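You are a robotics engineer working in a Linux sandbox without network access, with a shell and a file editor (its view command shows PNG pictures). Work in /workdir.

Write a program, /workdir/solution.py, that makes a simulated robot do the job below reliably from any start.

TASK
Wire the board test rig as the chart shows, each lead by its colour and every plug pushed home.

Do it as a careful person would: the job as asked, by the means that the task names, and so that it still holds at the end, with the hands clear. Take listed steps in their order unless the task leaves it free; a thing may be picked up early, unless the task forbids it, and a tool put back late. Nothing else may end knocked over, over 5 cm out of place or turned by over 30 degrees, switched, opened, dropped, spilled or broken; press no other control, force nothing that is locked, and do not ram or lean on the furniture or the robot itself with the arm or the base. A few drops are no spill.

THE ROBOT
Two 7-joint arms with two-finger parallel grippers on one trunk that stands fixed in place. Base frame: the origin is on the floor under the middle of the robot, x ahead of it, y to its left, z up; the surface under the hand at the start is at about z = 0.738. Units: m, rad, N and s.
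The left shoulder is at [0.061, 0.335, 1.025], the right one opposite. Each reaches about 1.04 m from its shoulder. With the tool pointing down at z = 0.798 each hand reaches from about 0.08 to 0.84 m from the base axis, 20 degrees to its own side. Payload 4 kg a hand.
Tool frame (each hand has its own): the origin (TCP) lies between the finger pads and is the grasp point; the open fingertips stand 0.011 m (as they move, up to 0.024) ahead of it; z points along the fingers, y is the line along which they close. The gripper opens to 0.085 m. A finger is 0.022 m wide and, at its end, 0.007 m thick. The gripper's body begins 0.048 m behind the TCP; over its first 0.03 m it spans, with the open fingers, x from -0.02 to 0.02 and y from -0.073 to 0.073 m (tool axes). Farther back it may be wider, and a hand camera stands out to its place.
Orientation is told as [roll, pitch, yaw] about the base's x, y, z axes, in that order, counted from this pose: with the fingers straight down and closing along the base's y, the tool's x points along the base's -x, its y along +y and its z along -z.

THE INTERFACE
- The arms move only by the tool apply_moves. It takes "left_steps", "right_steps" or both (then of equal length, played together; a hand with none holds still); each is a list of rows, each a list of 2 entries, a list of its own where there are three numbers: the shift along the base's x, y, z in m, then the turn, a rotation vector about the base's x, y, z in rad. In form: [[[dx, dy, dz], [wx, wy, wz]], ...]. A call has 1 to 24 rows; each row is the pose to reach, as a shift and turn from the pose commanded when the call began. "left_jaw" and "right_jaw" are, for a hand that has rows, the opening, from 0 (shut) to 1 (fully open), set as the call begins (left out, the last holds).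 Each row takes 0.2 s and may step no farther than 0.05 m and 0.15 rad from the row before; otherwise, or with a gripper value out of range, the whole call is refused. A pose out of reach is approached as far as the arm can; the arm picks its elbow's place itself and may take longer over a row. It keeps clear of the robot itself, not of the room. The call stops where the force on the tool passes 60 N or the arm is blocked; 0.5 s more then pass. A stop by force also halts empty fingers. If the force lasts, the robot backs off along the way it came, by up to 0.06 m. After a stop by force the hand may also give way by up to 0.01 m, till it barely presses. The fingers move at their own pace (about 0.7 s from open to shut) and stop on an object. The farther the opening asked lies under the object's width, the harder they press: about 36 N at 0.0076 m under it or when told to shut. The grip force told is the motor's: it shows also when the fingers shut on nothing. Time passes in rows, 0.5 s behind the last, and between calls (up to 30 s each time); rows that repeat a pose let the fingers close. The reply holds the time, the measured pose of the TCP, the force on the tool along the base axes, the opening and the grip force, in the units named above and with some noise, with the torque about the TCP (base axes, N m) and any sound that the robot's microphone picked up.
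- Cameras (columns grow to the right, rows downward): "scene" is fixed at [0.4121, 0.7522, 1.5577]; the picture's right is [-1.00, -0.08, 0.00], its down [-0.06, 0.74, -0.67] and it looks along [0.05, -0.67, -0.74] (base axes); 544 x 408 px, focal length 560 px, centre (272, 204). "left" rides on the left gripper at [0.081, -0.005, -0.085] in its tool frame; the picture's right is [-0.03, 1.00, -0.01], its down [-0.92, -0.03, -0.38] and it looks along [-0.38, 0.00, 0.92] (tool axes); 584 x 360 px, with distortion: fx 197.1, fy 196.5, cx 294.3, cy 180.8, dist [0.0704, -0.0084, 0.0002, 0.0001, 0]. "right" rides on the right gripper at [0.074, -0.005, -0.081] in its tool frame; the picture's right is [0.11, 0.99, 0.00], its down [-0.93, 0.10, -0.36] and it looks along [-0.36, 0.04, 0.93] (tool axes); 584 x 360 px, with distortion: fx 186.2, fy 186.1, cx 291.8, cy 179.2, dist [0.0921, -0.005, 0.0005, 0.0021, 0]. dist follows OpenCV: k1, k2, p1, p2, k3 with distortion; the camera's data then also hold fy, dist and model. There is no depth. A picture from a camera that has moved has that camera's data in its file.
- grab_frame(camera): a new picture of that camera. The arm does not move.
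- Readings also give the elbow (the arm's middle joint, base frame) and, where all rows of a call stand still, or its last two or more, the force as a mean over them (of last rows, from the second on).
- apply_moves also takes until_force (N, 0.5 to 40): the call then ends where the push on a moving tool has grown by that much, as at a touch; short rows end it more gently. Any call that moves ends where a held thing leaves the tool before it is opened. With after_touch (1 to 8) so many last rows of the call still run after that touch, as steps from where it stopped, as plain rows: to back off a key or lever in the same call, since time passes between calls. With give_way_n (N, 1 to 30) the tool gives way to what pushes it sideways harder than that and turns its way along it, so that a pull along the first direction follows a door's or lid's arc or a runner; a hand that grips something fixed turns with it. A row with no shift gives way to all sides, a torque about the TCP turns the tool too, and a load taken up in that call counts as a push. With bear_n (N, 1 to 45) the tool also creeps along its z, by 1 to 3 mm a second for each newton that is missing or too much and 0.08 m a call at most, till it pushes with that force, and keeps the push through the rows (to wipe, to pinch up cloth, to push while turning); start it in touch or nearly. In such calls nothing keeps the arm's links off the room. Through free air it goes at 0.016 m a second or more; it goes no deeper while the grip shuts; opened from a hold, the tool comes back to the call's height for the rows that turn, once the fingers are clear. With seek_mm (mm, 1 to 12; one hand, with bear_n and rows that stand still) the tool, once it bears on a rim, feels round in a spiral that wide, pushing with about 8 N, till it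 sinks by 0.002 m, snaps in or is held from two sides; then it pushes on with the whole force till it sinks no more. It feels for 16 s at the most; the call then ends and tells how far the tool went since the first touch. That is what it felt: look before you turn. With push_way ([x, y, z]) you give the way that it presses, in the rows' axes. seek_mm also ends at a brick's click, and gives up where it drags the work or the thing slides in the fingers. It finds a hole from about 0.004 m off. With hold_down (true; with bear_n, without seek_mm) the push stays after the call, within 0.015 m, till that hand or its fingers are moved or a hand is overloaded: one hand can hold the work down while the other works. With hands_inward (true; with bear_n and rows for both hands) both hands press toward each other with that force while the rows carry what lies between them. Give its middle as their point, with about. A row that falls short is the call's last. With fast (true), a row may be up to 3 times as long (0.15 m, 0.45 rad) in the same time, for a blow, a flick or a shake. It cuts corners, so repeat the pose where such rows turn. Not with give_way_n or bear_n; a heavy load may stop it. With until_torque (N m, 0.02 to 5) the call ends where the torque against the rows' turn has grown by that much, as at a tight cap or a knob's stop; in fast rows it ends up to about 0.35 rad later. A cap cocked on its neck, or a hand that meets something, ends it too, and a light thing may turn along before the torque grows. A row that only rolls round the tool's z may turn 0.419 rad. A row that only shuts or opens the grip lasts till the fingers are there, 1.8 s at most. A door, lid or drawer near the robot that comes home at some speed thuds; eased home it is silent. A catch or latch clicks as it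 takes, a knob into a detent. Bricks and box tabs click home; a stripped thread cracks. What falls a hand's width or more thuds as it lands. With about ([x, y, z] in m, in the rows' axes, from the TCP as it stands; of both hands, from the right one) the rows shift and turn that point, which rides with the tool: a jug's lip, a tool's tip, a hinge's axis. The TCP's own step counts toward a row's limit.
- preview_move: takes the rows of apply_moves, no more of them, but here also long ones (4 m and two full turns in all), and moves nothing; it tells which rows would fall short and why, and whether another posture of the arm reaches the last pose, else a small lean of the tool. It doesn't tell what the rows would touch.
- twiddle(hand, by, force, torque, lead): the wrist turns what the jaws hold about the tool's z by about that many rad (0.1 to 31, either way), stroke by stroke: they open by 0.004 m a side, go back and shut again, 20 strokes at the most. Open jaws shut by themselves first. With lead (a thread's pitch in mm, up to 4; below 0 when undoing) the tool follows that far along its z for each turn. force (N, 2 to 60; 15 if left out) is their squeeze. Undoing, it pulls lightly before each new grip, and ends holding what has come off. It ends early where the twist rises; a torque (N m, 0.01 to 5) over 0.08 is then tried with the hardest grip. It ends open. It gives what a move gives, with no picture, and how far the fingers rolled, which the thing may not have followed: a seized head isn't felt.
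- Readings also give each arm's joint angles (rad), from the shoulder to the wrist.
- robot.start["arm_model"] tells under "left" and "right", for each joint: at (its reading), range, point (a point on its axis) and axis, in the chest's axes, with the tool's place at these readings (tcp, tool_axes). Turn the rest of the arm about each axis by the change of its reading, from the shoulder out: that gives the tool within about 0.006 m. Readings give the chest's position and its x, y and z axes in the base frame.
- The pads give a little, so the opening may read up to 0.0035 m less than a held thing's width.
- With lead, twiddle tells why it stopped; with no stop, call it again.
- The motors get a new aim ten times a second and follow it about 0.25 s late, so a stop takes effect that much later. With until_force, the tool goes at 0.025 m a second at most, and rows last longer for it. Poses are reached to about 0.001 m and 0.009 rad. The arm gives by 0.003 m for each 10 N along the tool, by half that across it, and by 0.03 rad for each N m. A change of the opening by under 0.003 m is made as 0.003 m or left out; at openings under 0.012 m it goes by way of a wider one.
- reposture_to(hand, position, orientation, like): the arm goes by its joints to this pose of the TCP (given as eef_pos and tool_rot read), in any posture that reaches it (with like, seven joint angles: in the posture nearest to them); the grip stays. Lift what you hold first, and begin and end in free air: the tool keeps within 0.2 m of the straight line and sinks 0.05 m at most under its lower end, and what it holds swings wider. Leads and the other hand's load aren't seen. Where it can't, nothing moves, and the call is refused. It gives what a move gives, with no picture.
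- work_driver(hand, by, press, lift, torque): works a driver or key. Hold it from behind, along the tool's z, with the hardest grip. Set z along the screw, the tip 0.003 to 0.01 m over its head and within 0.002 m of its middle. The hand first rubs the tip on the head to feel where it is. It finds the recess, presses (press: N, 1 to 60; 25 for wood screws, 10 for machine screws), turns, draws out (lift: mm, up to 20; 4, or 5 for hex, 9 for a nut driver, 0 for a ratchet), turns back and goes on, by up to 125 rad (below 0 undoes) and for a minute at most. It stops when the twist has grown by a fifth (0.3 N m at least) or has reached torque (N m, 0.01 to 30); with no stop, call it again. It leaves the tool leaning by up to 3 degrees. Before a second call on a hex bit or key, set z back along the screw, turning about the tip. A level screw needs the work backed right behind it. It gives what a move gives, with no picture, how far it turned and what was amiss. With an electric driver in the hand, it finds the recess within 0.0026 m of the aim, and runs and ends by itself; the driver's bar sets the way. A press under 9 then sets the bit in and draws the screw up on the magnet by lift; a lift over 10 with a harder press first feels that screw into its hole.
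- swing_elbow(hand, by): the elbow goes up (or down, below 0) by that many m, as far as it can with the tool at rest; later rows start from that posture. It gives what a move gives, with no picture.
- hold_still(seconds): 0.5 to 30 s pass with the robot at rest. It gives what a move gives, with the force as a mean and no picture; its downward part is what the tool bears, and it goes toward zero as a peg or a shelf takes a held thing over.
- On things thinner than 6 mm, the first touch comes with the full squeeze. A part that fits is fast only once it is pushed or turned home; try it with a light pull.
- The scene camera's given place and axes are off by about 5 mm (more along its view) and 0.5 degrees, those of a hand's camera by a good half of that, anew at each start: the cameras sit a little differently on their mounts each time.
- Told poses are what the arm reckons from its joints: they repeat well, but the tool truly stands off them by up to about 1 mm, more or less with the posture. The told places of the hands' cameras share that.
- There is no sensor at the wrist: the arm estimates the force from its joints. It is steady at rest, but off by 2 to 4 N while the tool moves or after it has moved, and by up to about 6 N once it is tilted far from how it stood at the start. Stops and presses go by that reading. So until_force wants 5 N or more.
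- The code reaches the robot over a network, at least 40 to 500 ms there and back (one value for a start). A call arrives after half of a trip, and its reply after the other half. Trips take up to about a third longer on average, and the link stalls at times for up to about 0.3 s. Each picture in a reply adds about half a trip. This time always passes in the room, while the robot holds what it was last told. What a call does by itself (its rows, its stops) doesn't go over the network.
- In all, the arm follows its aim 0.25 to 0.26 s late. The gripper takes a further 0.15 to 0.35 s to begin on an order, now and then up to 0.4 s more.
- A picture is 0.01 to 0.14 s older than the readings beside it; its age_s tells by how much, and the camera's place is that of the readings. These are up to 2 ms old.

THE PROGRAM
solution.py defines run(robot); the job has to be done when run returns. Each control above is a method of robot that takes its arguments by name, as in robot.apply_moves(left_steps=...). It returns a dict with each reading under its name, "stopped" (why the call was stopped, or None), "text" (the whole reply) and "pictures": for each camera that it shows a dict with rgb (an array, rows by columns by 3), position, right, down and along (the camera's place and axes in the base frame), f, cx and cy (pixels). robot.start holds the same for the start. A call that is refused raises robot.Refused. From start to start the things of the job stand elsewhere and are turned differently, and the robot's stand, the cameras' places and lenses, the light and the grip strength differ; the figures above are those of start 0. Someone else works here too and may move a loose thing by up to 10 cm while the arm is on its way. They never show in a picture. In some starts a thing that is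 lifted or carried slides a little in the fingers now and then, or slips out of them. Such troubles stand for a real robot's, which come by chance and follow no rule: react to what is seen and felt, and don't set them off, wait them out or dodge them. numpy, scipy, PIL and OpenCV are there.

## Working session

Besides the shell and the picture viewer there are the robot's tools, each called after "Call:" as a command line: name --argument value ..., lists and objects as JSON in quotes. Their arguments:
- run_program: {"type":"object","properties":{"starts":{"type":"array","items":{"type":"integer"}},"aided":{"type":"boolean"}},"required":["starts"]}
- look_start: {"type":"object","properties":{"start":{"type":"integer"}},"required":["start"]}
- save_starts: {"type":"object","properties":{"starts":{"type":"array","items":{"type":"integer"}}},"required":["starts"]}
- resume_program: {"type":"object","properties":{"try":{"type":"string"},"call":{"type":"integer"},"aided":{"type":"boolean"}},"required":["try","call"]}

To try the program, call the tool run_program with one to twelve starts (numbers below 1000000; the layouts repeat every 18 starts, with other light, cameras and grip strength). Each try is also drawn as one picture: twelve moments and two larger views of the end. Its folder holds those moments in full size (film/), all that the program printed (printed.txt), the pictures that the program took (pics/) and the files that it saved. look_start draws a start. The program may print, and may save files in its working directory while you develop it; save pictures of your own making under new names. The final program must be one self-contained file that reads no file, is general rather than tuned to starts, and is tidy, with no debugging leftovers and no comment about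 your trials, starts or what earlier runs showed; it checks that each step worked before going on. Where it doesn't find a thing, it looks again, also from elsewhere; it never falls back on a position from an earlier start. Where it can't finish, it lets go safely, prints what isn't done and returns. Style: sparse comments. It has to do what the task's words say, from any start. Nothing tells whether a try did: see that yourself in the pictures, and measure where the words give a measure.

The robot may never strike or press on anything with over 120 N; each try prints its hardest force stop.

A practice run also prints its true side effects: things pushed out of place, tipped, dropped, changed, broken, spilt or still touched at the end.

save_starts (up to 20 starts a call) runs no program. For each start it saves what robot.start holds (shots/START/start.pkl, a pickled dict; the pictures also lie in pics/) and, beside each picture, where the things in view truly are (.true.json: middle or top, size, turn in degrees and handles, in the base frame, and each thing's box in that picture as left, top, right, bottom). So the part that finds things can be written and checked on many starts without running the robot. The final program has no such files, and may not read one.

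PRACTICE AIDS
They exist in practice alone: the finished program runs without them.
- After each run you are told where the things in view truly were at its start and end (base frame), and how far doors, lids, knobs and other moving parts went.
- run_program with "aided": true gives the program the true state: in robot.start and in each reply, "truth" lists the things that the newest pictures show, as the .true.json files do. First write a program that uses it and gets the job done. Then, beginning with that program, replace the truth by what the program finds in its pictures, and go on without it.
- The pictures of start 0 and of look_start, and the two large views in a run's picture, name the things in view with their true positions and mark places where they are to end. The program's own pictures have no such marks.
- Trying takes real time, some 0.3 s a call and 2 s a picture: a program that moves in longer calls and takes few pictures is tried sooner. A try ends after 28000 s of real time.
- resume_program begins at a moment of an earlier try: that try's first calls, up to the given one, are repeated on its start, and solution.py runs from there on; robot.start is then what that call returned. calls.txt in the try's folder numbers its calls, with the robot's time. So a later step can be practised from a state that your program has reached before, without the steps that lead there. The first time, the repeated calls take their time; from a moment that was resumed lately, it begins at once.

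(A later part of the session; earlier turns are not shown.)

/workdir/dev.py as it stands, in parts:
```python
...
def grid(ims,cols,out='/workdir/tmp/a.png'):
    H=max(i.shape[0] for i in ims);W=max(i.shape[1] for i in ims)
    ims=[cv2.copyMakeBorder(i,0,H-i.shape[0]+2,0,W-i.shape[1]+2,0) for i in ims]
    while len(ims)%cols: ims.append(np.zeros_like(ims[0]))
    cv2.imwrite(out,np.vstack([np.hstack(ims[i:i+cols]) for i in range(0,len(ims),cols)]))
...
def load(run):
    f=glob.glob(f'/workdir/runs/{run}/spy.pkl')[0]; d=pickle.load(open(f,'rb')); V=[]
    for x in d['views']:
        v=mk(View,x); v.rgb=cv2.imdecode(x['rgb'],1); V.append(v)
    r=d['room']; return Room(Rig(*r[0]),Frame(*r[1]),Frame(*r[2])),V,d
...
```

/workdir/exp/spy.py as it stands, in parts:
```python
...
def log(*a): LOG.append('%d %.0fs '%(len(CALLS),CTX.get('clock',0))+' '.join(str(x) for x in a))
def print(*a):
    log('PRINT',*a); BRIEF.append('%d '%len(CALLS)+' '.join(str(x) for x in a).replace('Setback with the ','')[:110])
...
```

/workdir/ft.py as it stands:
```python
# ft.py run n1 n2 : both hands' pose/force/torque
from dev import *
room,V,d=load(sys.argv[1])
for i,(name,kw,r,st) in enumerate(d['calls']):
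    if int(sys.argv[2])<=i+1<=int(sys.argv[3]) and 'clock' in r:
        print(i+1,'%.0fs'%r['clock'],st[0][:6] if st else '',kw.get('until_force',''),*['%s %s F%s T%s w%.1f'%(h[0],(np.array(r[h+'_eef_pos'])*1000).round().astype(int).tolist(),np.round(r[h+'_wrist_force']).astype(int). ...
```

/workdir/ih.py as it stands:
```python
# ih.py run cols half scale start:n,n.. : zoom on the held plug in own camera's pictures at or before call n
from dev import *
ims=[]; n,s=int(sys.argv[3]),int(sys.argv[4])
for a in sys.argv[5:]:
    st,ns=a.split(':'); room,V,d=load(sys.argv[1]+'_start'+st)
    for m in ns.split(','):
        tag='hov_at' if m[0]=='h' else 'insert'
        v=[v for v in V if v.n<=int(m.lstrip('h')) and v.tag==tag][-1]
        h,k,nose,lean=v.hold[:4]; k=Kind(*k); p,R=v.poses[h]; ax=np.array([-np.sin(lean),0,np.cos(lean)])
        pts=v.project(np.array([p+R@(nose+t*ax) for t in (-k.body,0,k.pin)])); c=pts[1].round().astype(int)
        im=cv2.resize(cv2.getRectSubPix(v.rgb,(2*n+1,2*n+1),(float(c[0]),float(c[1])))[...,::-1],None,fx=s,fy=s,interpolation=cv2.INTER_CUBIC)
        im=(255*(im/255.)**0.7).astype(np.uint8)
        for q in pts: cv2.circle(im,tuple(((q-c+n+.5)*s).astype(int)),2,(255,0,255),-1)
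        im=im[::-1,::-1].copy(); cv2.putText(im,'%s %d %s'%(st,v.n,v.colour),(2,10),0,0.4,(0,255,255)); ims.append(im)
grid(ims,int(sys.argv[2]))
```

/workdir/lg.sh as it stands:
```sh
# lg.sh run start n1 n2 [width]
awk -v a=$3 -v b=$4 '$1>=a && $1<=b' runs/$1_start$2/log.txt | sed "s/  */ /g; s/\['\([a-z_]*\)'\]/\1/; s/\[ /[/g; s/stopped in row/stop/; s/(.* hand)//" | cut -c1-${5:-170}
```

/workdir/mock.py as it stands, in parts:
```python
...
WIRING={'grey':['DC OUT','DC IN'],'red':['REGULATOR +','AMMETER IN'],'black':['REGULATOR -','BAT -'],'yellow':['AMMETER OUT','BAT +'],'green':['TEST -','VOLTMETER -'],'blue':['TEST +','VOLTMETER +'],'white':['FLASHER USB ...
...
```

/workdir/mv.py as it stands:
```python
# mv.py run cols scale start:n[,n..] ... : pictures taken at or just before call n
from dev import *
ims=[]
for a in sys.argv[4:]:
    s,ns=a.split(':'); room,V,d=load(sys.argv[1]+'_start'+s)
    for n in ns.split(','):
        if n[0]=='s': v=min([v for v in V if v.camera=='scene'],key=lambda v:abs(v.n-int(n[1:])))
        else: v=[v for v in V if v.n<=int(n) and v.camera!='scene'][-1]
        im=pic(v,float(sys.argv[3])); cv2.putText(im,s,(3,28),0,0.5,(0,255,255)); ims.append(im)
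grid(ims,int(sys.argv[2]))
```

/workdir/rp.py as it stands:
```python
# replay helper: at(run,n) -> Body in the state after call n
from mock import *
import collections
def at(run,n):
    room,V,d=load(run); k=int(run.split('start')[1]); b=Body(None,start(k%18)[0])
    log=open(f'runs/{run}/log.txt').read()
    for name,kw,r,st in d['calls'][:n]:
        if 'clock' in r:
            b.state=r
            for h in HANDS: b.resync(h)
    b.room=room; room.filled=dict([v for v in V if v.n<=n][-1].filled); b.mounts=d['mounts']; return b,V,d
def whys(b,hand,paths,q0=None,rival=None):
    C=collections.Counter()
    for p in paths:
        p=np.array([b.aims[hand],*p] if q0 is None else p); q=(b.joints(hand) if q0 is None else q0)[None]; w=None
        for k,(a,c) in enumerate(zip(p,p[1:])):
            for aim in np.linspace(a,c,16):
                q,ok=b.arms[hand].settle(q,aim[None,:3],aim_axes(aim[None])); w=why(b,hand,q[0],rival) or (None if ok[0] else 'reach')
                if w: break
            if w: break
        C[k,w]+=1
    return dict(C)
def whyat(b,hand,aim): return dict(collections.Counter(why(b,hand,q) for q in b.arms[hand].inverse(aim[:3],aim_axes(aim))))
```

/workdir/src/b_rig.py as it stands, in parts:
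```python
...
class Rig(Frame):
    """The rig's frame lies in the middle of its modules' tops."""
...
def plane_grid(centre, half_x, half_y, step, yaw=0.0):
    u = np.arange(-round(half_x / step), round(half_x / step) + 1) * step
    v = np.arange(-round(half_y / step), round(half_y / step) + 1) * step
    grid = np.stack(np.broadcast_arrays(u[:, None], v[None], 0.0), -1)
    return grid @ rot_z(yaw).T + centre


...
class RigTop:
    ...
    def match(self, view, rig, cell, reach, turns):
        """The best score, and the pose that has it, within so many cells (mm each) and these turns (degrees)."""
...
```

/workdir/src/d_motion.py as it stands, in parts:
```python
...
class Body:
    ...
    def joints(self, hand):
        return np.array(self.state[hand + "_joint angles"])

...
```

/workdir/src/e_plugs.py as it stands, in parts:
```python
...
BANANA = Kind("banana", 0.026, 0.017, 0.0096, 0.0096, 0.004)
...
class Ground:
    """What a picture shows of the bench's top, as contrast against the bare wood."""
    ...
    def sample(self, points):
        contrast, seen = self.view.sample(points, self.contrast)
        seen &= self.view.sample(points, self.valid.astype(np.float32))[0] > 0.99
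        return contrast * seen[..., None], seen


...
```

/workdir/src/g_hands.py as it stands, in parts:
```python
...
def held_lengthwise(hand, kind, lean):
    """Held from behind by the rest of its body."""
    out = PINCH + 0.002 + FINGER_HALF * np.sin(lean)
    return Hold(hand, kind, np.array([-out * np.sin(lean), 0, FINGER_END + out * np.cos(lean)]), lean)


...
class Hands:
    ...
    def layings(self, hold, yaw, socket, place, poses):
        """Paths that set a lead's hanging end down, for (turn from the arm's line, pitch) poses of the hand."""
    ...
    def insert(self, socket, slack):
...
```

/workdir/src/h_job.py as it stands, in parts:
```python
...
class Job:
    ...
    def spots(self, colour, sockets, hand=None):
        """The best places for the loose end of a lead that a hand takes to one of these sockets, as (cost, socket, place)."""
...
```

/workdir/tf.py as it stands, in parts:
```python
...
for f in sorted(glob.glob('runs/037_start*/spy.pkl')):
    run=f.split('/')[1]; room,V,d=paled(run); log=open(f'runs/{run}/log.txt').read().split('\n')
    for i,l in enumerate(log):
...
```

View /workdir/tmp/a.png

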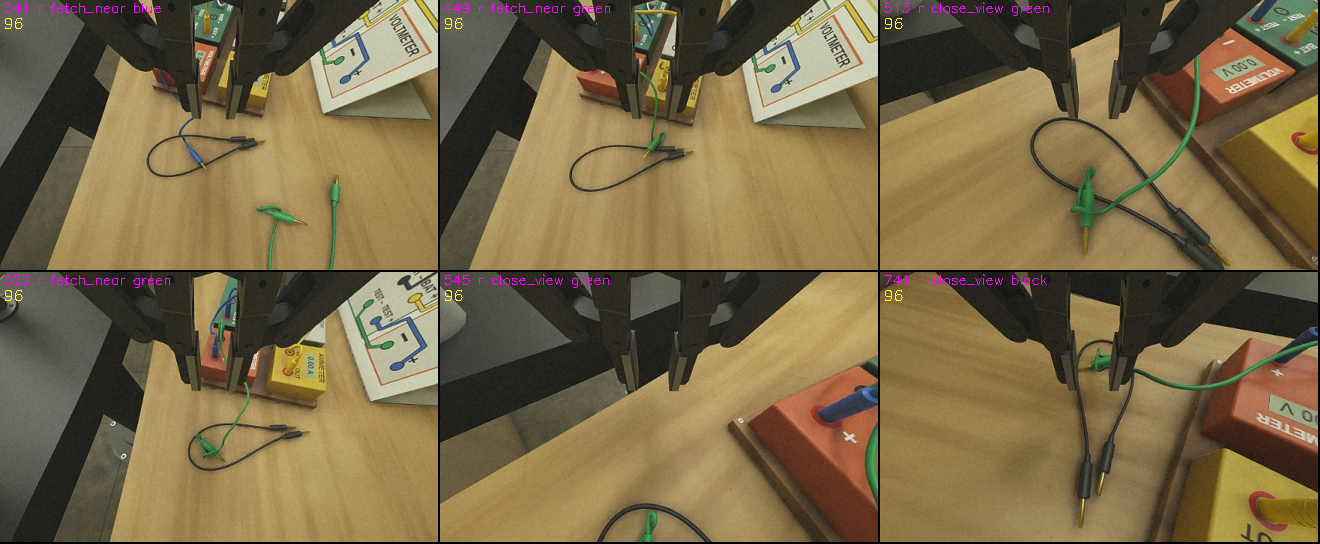

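```bash
cd /workdir && cat > tmp/r1.py <<'E'
import sys; sys.path.insert(0,'/workdir')
from rp import *
for run,n,sock,col in (('043_start96',206,'VOLTMETER -','green'),('043_start96',290,'VOLTMETER +','blue'),('043_start98',104,'VOLTMETER +','blue')):
    b,V,d=at(run,n); b.room.pale=d['pale']; b.room.rig=Rig(*[v for v in V if v.n<=n][-1].rig); j=h_job.Job(b,WIRING)
    j.grounds=[Ground(v,b.room) for v in V if v.n<n and v.tag=='look_around'][-2:]
    S=j.spots(col,WIRING[col],'left'); print(run,n,[(round(c,1),s[:4],p[:2].round(2).tolist()) for c,s,p in S[:5]],len(S))
    print(np.round(list(b.aims.values()),2).tolist(),b.joints('left').round(2))
    hold=held_lengthwise('left',BANANA,0)
    poses=list(product((0, -0.6, 0.6, -1.3, 1.3), (0, 0.45, 0.85, 1.2)))
    for c,s,p in S[:2]:
        P=j.hands.layings(hold,b.aims['left'][3],s,p,poses); print('  ',whys(b,'left',P)); print('  alone',whys(b,'left',P,None,False))
E
python3 tmp/r1.py; bash lg.sh 043 93 325 362 170 | grep -v "push_home \[" | sed 's/the right tool went since the first touch/went/'
```

```text
043_start96 206 [(np.float64(2.1), 'VOLT', [0.37, -0.31]), (np.float64(2.3), 'VOLT', [0.37, -0.27]), (np.float64(2.5), 'VOLT', [0.41, -0.31]), (np.float64(2.7), 'VOLT', [0.37, -0.23]), (np.float64(2.9), 'VOLT', [0.41, -0.27])] 13
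[[0.54, 0.05, 1.21, 3.04, 0.6, 0.14], [0.55, -0.08, 1.0, -4.71, -0.0, 0.0]] [-0.22  0.61 -1.69  1.32 -2.   -1.48  1.96]
   {(0, 'other12-11'): 11, (0, 'other4-16'): 9}
  alone {(0, 'reach'): 5, (2, None): 5, (0, 'j6'): 8, (0, 'j3'): 1, (0, 'j5'): 1}
   {(0, 'other12-11'): 10, (0, 'other4-16'): 10}
  alone {(0, 'reach'): 1, (2, None): 7, (0, 'j6'): 8, (0, 'j5'): 2, (0, 'j3'): 2}
043_start96 290 [(np.float64(2.0), 'VOLT', [0.37, -0.31]), (np.float64(2.2), 'VOLT', [0.42, -0.33]), (np.float64(2.2), 'VOLT', [0.37, -0.27]), (np.float64(2.3), 'VOLT', [0.46, -0.33]), (np.float64(2.5), 'VOLT', [0.38, -0.35])] 15
[[0.54, 0.1, 1.21, 3.04, 0.6, 0.14], [0.62, -0.24, 1.0, -4.72, 0.0, -0.0]] [-0.38  0.68 -1.88  1.39 -1.94 -1.55  1.96]
   {(0, 'other12-16'): 1, (0, 'other12-17'): 6, (0, 'other12-18'): 3, (0, 'j3'): 2, (0, 'other13-19'): 2, (0, 'j6'): 4, (0, 'other10-19'): 2}
  alone {(0, 'j3'): 7, (2, None): 4, (0, 'j6'): 8, (2, 'j3'): 1}
   {(0, 'other12-16'): 4, (0, 'other12-17'): 7, (0, 'j3'): 2, (0, 'j6'): 4, (0, 'other9-18'): 1, (0, 'other10-19'): 2}
  alone {(0, 'reach'): 4, (2, None): 4, (0, 'j6'): 8, (0, 'j3'): 4}
043_start98 104 [(np.float64(2.6), 'VOLT', [0.44, -0.47]), (np.float64(2.8), 'VOLT', [0.48, -0.48]), (np.float64(3.0), 'VOLT', [0.4, -0.46]), (np.float64(3.3), 'VOLT', [0.42, -0.51]), (np.float64(3.3), 'VOLT', [0.45, -0.43])] 15
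[[0.48, -0.11, 1.21, 3.04, 0.82, 0.14], [0.62, -0.24, 1.0, 1.57, 0.0, 0.0]] [ 1.46  0.32  0.53  1.31  0.48  0.97 -1.12]
   {(0, 'other12-17'): 12, (0, 'other13-17'): 2, (0, 'other13-18'): 4, (0, 'other10-19'): 2}
  alone {(0, 'reach'): 11, (0, 'j3'): 7, (2, None): 1, (0, 'room19'): 1}
   {(0, 'other12-16'): 2, (0, 'other12-17'): 10, (0, 'other13-17'): 2, (0, 'other13-18'): 3, (0, 'other10-19'): 3}
  alone {(0, 'reach'): 13, (0, 'j3'): 6, (2, None): 1}
325 816s pick left [0.7102 0.3879 0.7705] F [3.3 -2.1 -1.6] w 0.0096 
325 816s pull [0.7111 0.3883 0.8012 4.3115 0. 0. ] [0.6754 0.347 0.8713 4.4621 0.7 0. ] [0.7133 0.4952 1.0001 4.4621 0.7 0. ] [0.5566 0.3429 1.1837 4.7124 -0.4 0. ]
326 840s hand_over DC OUT [-0.0234 0.0324 0.035 ]
332 857s hand_over right [0.6047 -0.0827 1.224 ] F [-2.9 -1.1 -0.8] w 0.0096 
335 866s lay_out 
337 873s insert DC OUT [-0.0234 0.0324 0.035 ]
339 878s rig [0.1 -0.4] 0.0 
341 898s push_home right [0.6866 0.1376 0.8358] F [-8. 6.5 7.5] w 0.0099 {'bear_n': 28, 'seek_mm': 4} went: [0.0017, 0.0004, -0.0044]
342 899s push_home right [0.6865 0.1377 0.8358] F [-5.6 6.8 3.1] w 0.0099 
343 900s push_home right [0.6878 0.1384 0.8347] F [-6.3 0. 24.9] w 0.0099 {'bear_n': 45}
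344 901s push_home right [0.6878 0.1385 0.8347] F [0.7 4.6 10.5] w 0.0099 
345 903s insert right [0.6848 0.1366 0.8358] F [0.7 6.1 -3.7] w 0.0099 
346 904s insert right [0.6831 0.1362 0.8361] F [4.5 6.8 -4.1] w 0.0099 
348 929s push_home right [0.6845 0.1247 0.8224] F [0.4 0.8 21.7] w 0.0096 {'bear_n': 34, 'seek_mm': 6} went: [-0.0009, -0.008, -0.017
349 930s push_home right [0.6838 0.1244 0.8223] F [4.3 3.1 8.1] w 0.0096 
350 931s push_home right [0.6833 0.1243 0.8223] F [-7.1 -3.2 36.2] w 0.0096 {'bear_n': 45}
351 932s push_home right [0.6833 0.1242 0.8223] F [6. 4.6 12.1] w 0.0096 
354 939s insert right [0.7018 0.1366 0.8425] F [-0.6 -1. -0.7] w 0.0096 right hand out of reach, approached as far as the arm can: row 11 (row 11: joint 4 at its end (1 i
355 939s PRINT Setback with the grey lead: the right hand didn't get there: out of reach.
355 939s lay_aside
355 939s put_down 0.4
356 939s PRINT Setback with the grey lead: the right arm finds no clear way on.
356 939s clear_hands
361 950s check_rig
```

```bash
cd /workdir && cat > tmp/q3.py <<'E'
import glob,re,numpy as np,pickle
R=[]
for r in sorted(glob.glob('runs/037_*')+glob.glob('runs/038_*')+glob.glob('runs/043_*')):
    d=pickle.load(open(r+'/spy.pkl','rb')); L=open(r+'/log.txt').read().split('\n')
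    for i,l in enumerate(L):
        m=re.match(r'\d+ \d+s +insert (.*?) \[',l)
        if m: sock=m[1]; k=0
        m=re.match(r'(\d+) \d+s +push_home \[(.*?)\]',l)
        if m:
            k+=1
            if k>1: continue
            home=np.array(m[2].split(),float); name,kw,st,_=d['calls'][int(m[1])-1]; h='left' if 'left_steps' in kw else 'right'
            ok=any('snap' in y for y in L[i+1:i+4] if "push_home']" in y)
            R.append((st[h+'_joint angles'][3],r[14:],m[1],sock,h[0],home[4],round(np.degrees(home[3])),ok))
R.sort()
for x in R[:26]: print(*x,end=' | ')
print(); 
for lo,hi in ((0,.6),(.6,.8),(.8,1),(1,1.3),(1.3,3)): o=[x[-1] for x in R if lo<=x[0]<hi]; print(lo,hi,sum(o),len(o))
for l in (0,.22,.44): o=[x[-1] for x in R if abs(x[5]-l)<.05]; print('lean',l,sum(o),len(o))
E
python3 tmp/q3.py; python3 ft.py 043_start93 338 354 | cut -c1-20,68-140; python3 mv.py 043 3 0.75 93:339,391,s355
```

```text
0.367 93 439 DC OUT r 0.22 210 False | 0.393 93 340 DC OUT r 0.22 210 False | 0.394 93 392 DC OUT r 0.22 211 False | 0.421 77 457 DC OUT r 0.0 174 True | 0.436 93 171 REGULATOR - l 0.0 224 True | 0.461 87 390 DC OUT r 0.0 147 True | 0.485 88 476 DC IN r 0.0 184 True | 0.494 68 83 JIG USB r 0.0 262 False | 0.501 58 442 DC OUT r 0.0 212 True | 0.511 94 474 DC OUT r 0.0 184 True | 0.553 74 447 DC OUT r 0.22 206 True | 0.564 85 84 FLASHER USB r 0.0 183 True | 0.574 70 524 DC OUT r 0.22 213 True | 0.581 71 512 DC OUT r 0.0 217 True | 0.581 85 462 DC IN r 0.0 306 True | 0.585 72 428 DC OUT r 0.0 145 True | 0.588 62 278 BAT + l 0.0 204 True | 0.597 93 310 REGULATOR + l 0.0 86 True | 0.597 98 52 VOLTMETER - l 0.0 145 True | 0.6 62 51 VOLTMETER - l 0.0 145 True | 0.635 98 672 BAT + l 0.0 84 True | 0.637 62 195 REGULATOR - l 0.22 154 True | 0.646 98 312 REGULATOR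 - l 0.22 154 True | 0.66 68 341 DC OUT r 0.44 206 True | 0.66 70 347 AMMETER OUT r 0.0 269 True | 0.667 70 229 AMMETER IN r 0.0 271 True | 
0 0.6 15 19
0.6 0.8 28 28
0.8 1 33 40
1 1.3 64 66
1.3 3 189 200
lean 0 308 328
lean 0.22 18 21
lean 0.44 3 4
338 878s insert  l [0.4 r [685, 137, 873] F[-1, 1, 0] T[-0.1, -0.0, -0.0] w9.6 
340 880s insert  l [0.4 r [684, 137, 846] F[0, 0, 0] T[-0.0, -0.0, -0.0] w9.6 
341 898s push_h  l [30.4 r [687, 138, 836] F[-8, 6, 8] T[-0.2, 0.2, -0.1] w9.9 
342 899s push_h  l [30.4 r [686, 138, 836] F[-6, 7, 3] T[-0.2, 0.2, -0.1] w9.9 
343 900s push_h  l [30.4 r [688, 138, 835] F[-6, 0, 25] T[-0.2, -0.3, -0.0] w9.9 
344 901s push_h  l [w30.4 r [688, 138, 835] F[1, 5, 10] T[-0.0, -0.5, -0.0] w9.9 
345 903s insert  l [w30.4 r [685, 137, 836] F[1, 6, -4] T[0.2, -0.4, -0.2] w9.9 
346 904s insert  l [w30.4 r [683, 136, 836] F[4, 7, -4] T[0.3, -0.2, -0.1] w9.9 
347 909s insert  l [30.4 r [686, 132, 853] F[0, 0, 0] T[-0.1, 0.2, 0.2] w9.9 
348 929s push_h  l [30.4 r [684, 125, 822] F[0, 1, 22] T[-0.5, -0.1, -0.1] w9.6 
349 930s push_h  l [30.4 r [684, 124, 822] F[4, 3, 8] T[-0.4, 0.0, 0.1] w9.6 
350 931s push_h  l [30.4 r [683, 124, 822] F[-7, -3, 36] T[-0.9, 0.4, -0.1] w9.6 
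351 932s push_h  l [0.4 r [683, 124, 822] F[6, 5, 12] T[-0.5, 0.1, -0.0] w9.6 
352 934s insert  l [0.4 r [680, 120, 844] F[-1, 1, 0] T[-0.2, -0.1, -0.3] w9.6 
353 936s insert  l [0.4 r [684, 138, 846] F[-2, 0, 0] T[-0.1, -0.1, -0.0] w9.6 
354 939s insert  l [0.4 r [702, 137, 842] F[-1, -1, -1] T[0.1, 0.1, 0.3] w9.6 
```

View /workdir/tmp/a.png

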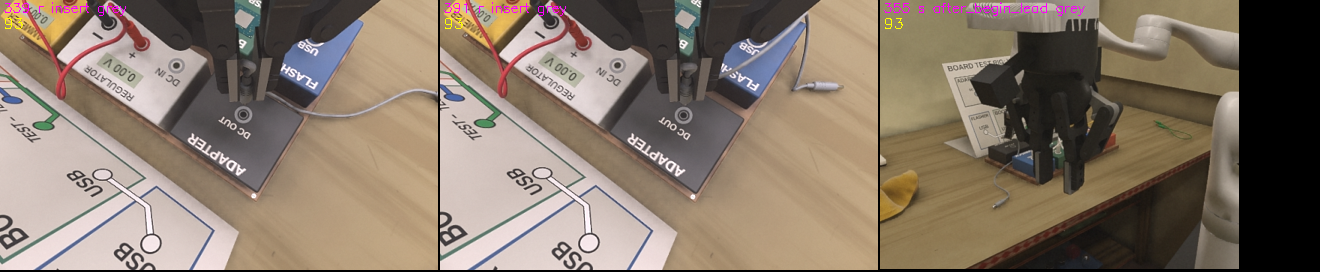

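```bash
cd /workdir && for a in "93 486 540" "93 626 643" "98 503 525" "98 556 577"; do set -- $a; echo == $1; bash lg.sh 043 $1 $2 $3 200 | grep "bear_n\|heard\|insert [A-Z]\|push_home \[\|fetch_near \[" | sed 's/the [a-z]* tool went since the first touch/went/; s/push_home //; s/stop 4.*//; s/bear_n//; s/seek_mm//' | cut -d' ' -f1,3- | awk '!s[$2 $3 $4 $5]++'; done; python3 - <<'E'
import pickle,glob,numpy as np
for r in sorted(glob.glob('/workdir/runs/043_*')+glob.glob('/workdir/runs/038_*')):
    d=pickle.load(open(r+'/spy.pkl','rb'))
    print(r[-2:],[np.median([c[2][h+'_grasp_force'] for c in d['calls'] if 'bear_n' in c[1] and h+'_steps' in c[1]]) for h in('left','right')],end=' ')
E
python3 ih.py 043 6 50 2 93:486,522,628 98:506,559 96:476
```

```text
== 93
487 [0.6799 0.1354 0.8334 3.5925 0.44 0. ] 
488 right [0.6826 0.1362 0.8328] F [-0.2 0.3 0.5] w 0.0099 {'': 28, '': 4} went: [0.0023, 0.0002, -0.0064] 
489 right [0.6828 0.1364 0.8322] F [-7.8 -5. 24.7] w 0.0099 {'': 45}
494 right [0.68 0.1356 0.8276] F [-2.3 -0.3 0.9] w 0.0099 {'': 34, '': 6} went: [0.0003, 0.0, -0.0093] heard: snap 
499 fetch_near [0.5309 0.3584 0.7468] grey
517 unplug left [0.6887 0.1406 0.8609] F [1.8 -1.3 -2.9] w 0.0099 heard: pop
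520 insert DC OUT [-0.0155 0.0369 0.035 ]
523 [0.6876 0.1412 0.831 2.2297 0. 0. ] 
524 left [0.6892 0.1382 0.8343] F [2.1 -0.4 -1.3] w 0.0096 {'': 28, '': 4} went: [0.0012, -0.0029, -0.0054] 
525 left [0.6895 0.1378 0.8323] F [-3.7 1.3 27.5] w 0.0096 {'': 45}
530 left [0.6884 0.1387 0.8318] F [3.1 0.4 -2.2] w 0.0096 {'': 34, '': 6} went: [0.0003, -0.0024, -0.005] 
531 left [0.689 0.1379 0.8296] F [-4.5 3.1 27.3] w 0.0096 {'': 45}
536 left [0.6894 0.1395 0.8238] F [2.7 -0.7 -3.1] w 0.0099 {'': 40, '': 8} went: [0.0009, -0.0015, -0.0103] heard: snap 
== 93
626 insert TEST - [-0.0796 0.008 0.11 ]
629 [0.5479 0.0256 0.831 3.5445 0. 0. ] 
630 left [0.5522 0.027 0.8413] F [3.1 -2.5 -2.5] w 0.0099 {'': 28, '': 4} went: [0.004, 0.0031, -0.0064] 
631 left [0.5531 0.0274 0.8357] F [-1.5 2.2 27.6] w 0.0099 {'': 45}
636 left [0.5515 0.0267 0.8312] F [1. 0.4 -1.1] w 0.0099 {'': 34, '': 6} went: [0.0028, 0.0005, -0.0104] 
637 left [0.5513 0.0267 0.8275] F [-4.5 5.4 23.3] w 0.0099 {'': 45}
642 left [0.551 0.0267 0.8232] F [1.2 -1. -0.9] w 0.0099 {'': 40, '': 8} went: [0.0033, 0.0013, -0.0161] heard: snap 
== 98
503 insert FLASHER USB [0.0288 0.0278 0.035 ]
507 [0.5414 0.0272 0.8168 -0.1214 0. 0. ] 
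508 left [0.5412 0.0272 0.8326] F [2.5 1.9 5.6] w 0.016 {'': 28, '': 1.5} went: [-0.0004, -0.0001, -0.0001]
513 left [0.549 0.0254 0.825 ] F [2.7 4.3 5. ] w 0.016 {'': 34, '': 3.5} went: [0.0034, -0.0014, -0.0026]
515 left [0.5534 0.0253 0.8226] F [2.3 6. 33.7] w 0.016 {'': 45}
520 left [0.5452 0.0334 0.8237] F [-4.9 2.6 8.1] w 0.016 {'': 40, '': 5} went: [0.0029, 0.0053, -0.0005]
522 left [0.5534 0.0335 0.8171] F [6.2 0.2 25.1] w 0.016 {'': 45}
== 98
557 insert FLASHER USB [0.0081 0.0392 0.035 ]
560 [0.5419 0.0272 0.8168 3.0202 0. 0. ] 
561 right [0.5422 0.0276 0.8241] F [-2.8 -0.6 7.3] w 0.016 {'': 28, '': 1.5} went: [0.0, 0.0, 0.0]
563 right [0.544 0.0253 0.8233] F [-3.9 -6.1 35.2] w 0.016 {'': 45}
568 right [0.5499 0.0266 0.8203] F [0.9 5. 5.7] w 0.016 {'': 34, '': 3.5} went: [0.0076, -0.0007, -0.003]
570 right [0.5504 0.027 0.8179] F [-5.7 -4.1 36.4] w 0.016 {'': 45}
575 right [0.5469 0.0265 0.8136] F [-1.6 -0.6 -1.2] w 0.016 {'': 40, '': 5} went: [0.0051, -0.0009, -0.009] heard: snap 
72 [np.float64(44.849999999999994), np.float64(44.6)] 73 [np.float64(33.8), np.float64(33.9)] 74 [np.float64(43.8), np.float64(43.6)] 77 [np.float64(40.7), np.float64(40.75)] 81 [np.float64(44.7), np.float64(44.8)] 83 [np.float64(38.55), np.float64(39.0)] 84 [np.float64(38.9), np.float64(38.8)] 85 [np.float64(36.6), np.float64(36.6)] 87 [np.float64(47.75), np.float64(47.8)] 88 [np.float64(41.75), np.float64(41.55)] 93 [np.float64(39.7), np.float64(39.75)] 94 [np.float64(42.9), np.float64(42.65)] 96 [np.float64(38.8), np.float64(38.65)] 97 [np.float64(38.849999999999994), np.float64(38.8)] 98 [np.float64(44.9), np.float64(44.7)] 99 [np.float64(37.8), np.float64(37.7)] 
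```

View /workdir/tmp/a.png

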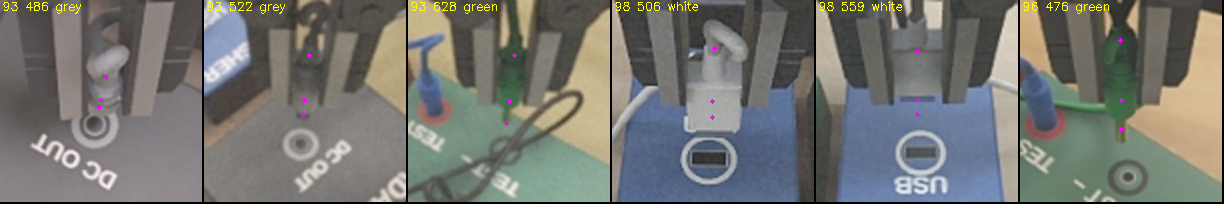

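```bash
cd /workdir
cat > dg.py <<'E'
# dg.py run start:n,n : top view with the finger footprints of drags/picks
from dev import *
import re
ims=[]
for a in sys.argv[2:]:
    s,ns=a.split(':'); run=sys.argv[1]+'_start'+s; room,V,d=load(run); log=open(f'runs/{run}/log.txt').read()
    for n in ns.split(','):
        m=re.search(r'^%s \d+s +(drag|pick) \w+ \S+ \[(.*?)\] hd(\S+) \S+ ?([\d.]*)'%n,log,flags=re.M); c=np.array(m[2].split(),float); hd=np.radians(float(m[3]))
        v=[v for v in V if v.n<=int(n) and v.camera!='scene'][-1]
        im=v.sample(plane_grid(c,0.05,0.05,0.0005,hd))[0][...,::-1].copy(); half=14 if m[1]=='drag' else int(float(m[4])*1000); o=0 if m[1]=='drag' else 26
        for sg in(1,-1): cv2.rectangle(im,(100+sg*half,100-17+o),(100+sg*(half+14),100+27+o),(255,0,255))
        cv2.putText(im,s+' '+n,(2,12),0,0.45,(0,255,255)); ims.append(im)
grid(ims,6)
E
python3 dg.py 043 96:343,360,377,451,515,525,608,743,765 97:435 98:585; grep -h "\['drag'\]" runs/043_start9[78]/log.txt runs/038*/log.txt | sed 's/  */ /g' | cut -c1-90
```

```text
438 1210s ['drag'] left [0.2994 0.3707 0.7745] F [ 1.4 -2.4 -1.7] w 0.0021 
588 1547s ['drag'] left [0.6073 0.1881 0.7569] F [-0.1 0.9 3.5] w 0.002 
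181 505s ['drag'] right [ 0.5518 -0.248 0.7676] F [0.2 0.4 0.5] w 0.0027 
191 523s ['drag'] right [ 0.5535 -0.2151 0.7675] F [ 0.5 0.3 -0.8] w 0.0015 
265 710s ['drag'] left [0.4477 0.3415 0.7669] F [-1.1 1.3 0.8] w 0.0015 
266 713s ['drag'] left [0.4085 0.3882 0.7719] F [ 1.3 -7.3 4.1] w 0.0015 
275 732s ['drag'] left [0.4286 0.4274 0.7668] F [-1.1 2.2 0.5] w 0.0015 
470 1206s ['drag'] left [0.611 0.3552 0.767 ] F [-0.8 1. 1.4] w 0.0024 
312 890s ['drag'] right [ 0.671 -0.2722 0.7666] F [-2.8 -0.2 2.8] w 0.0024 
380 1060s ['drag'] right [ 0.6008 -0.2151 0.7673] F [-2.1 -0.2 2.9] w 0.0015 
427 1116s ['drag'] left [0.5057 0.3027 0.7562] F [-0.9 0.1 1.5] w 0.0016 
324 902s ['drag'] right [ 0.5348 -0.2934 0.7633] F [-1.2 -0.1 1.2] w 0.0015 
459 1321s ['drag'] right [ 0.3984 -0.4603 0.7634] F [-0.8 -0.5 2. ] w 0.0024 
```

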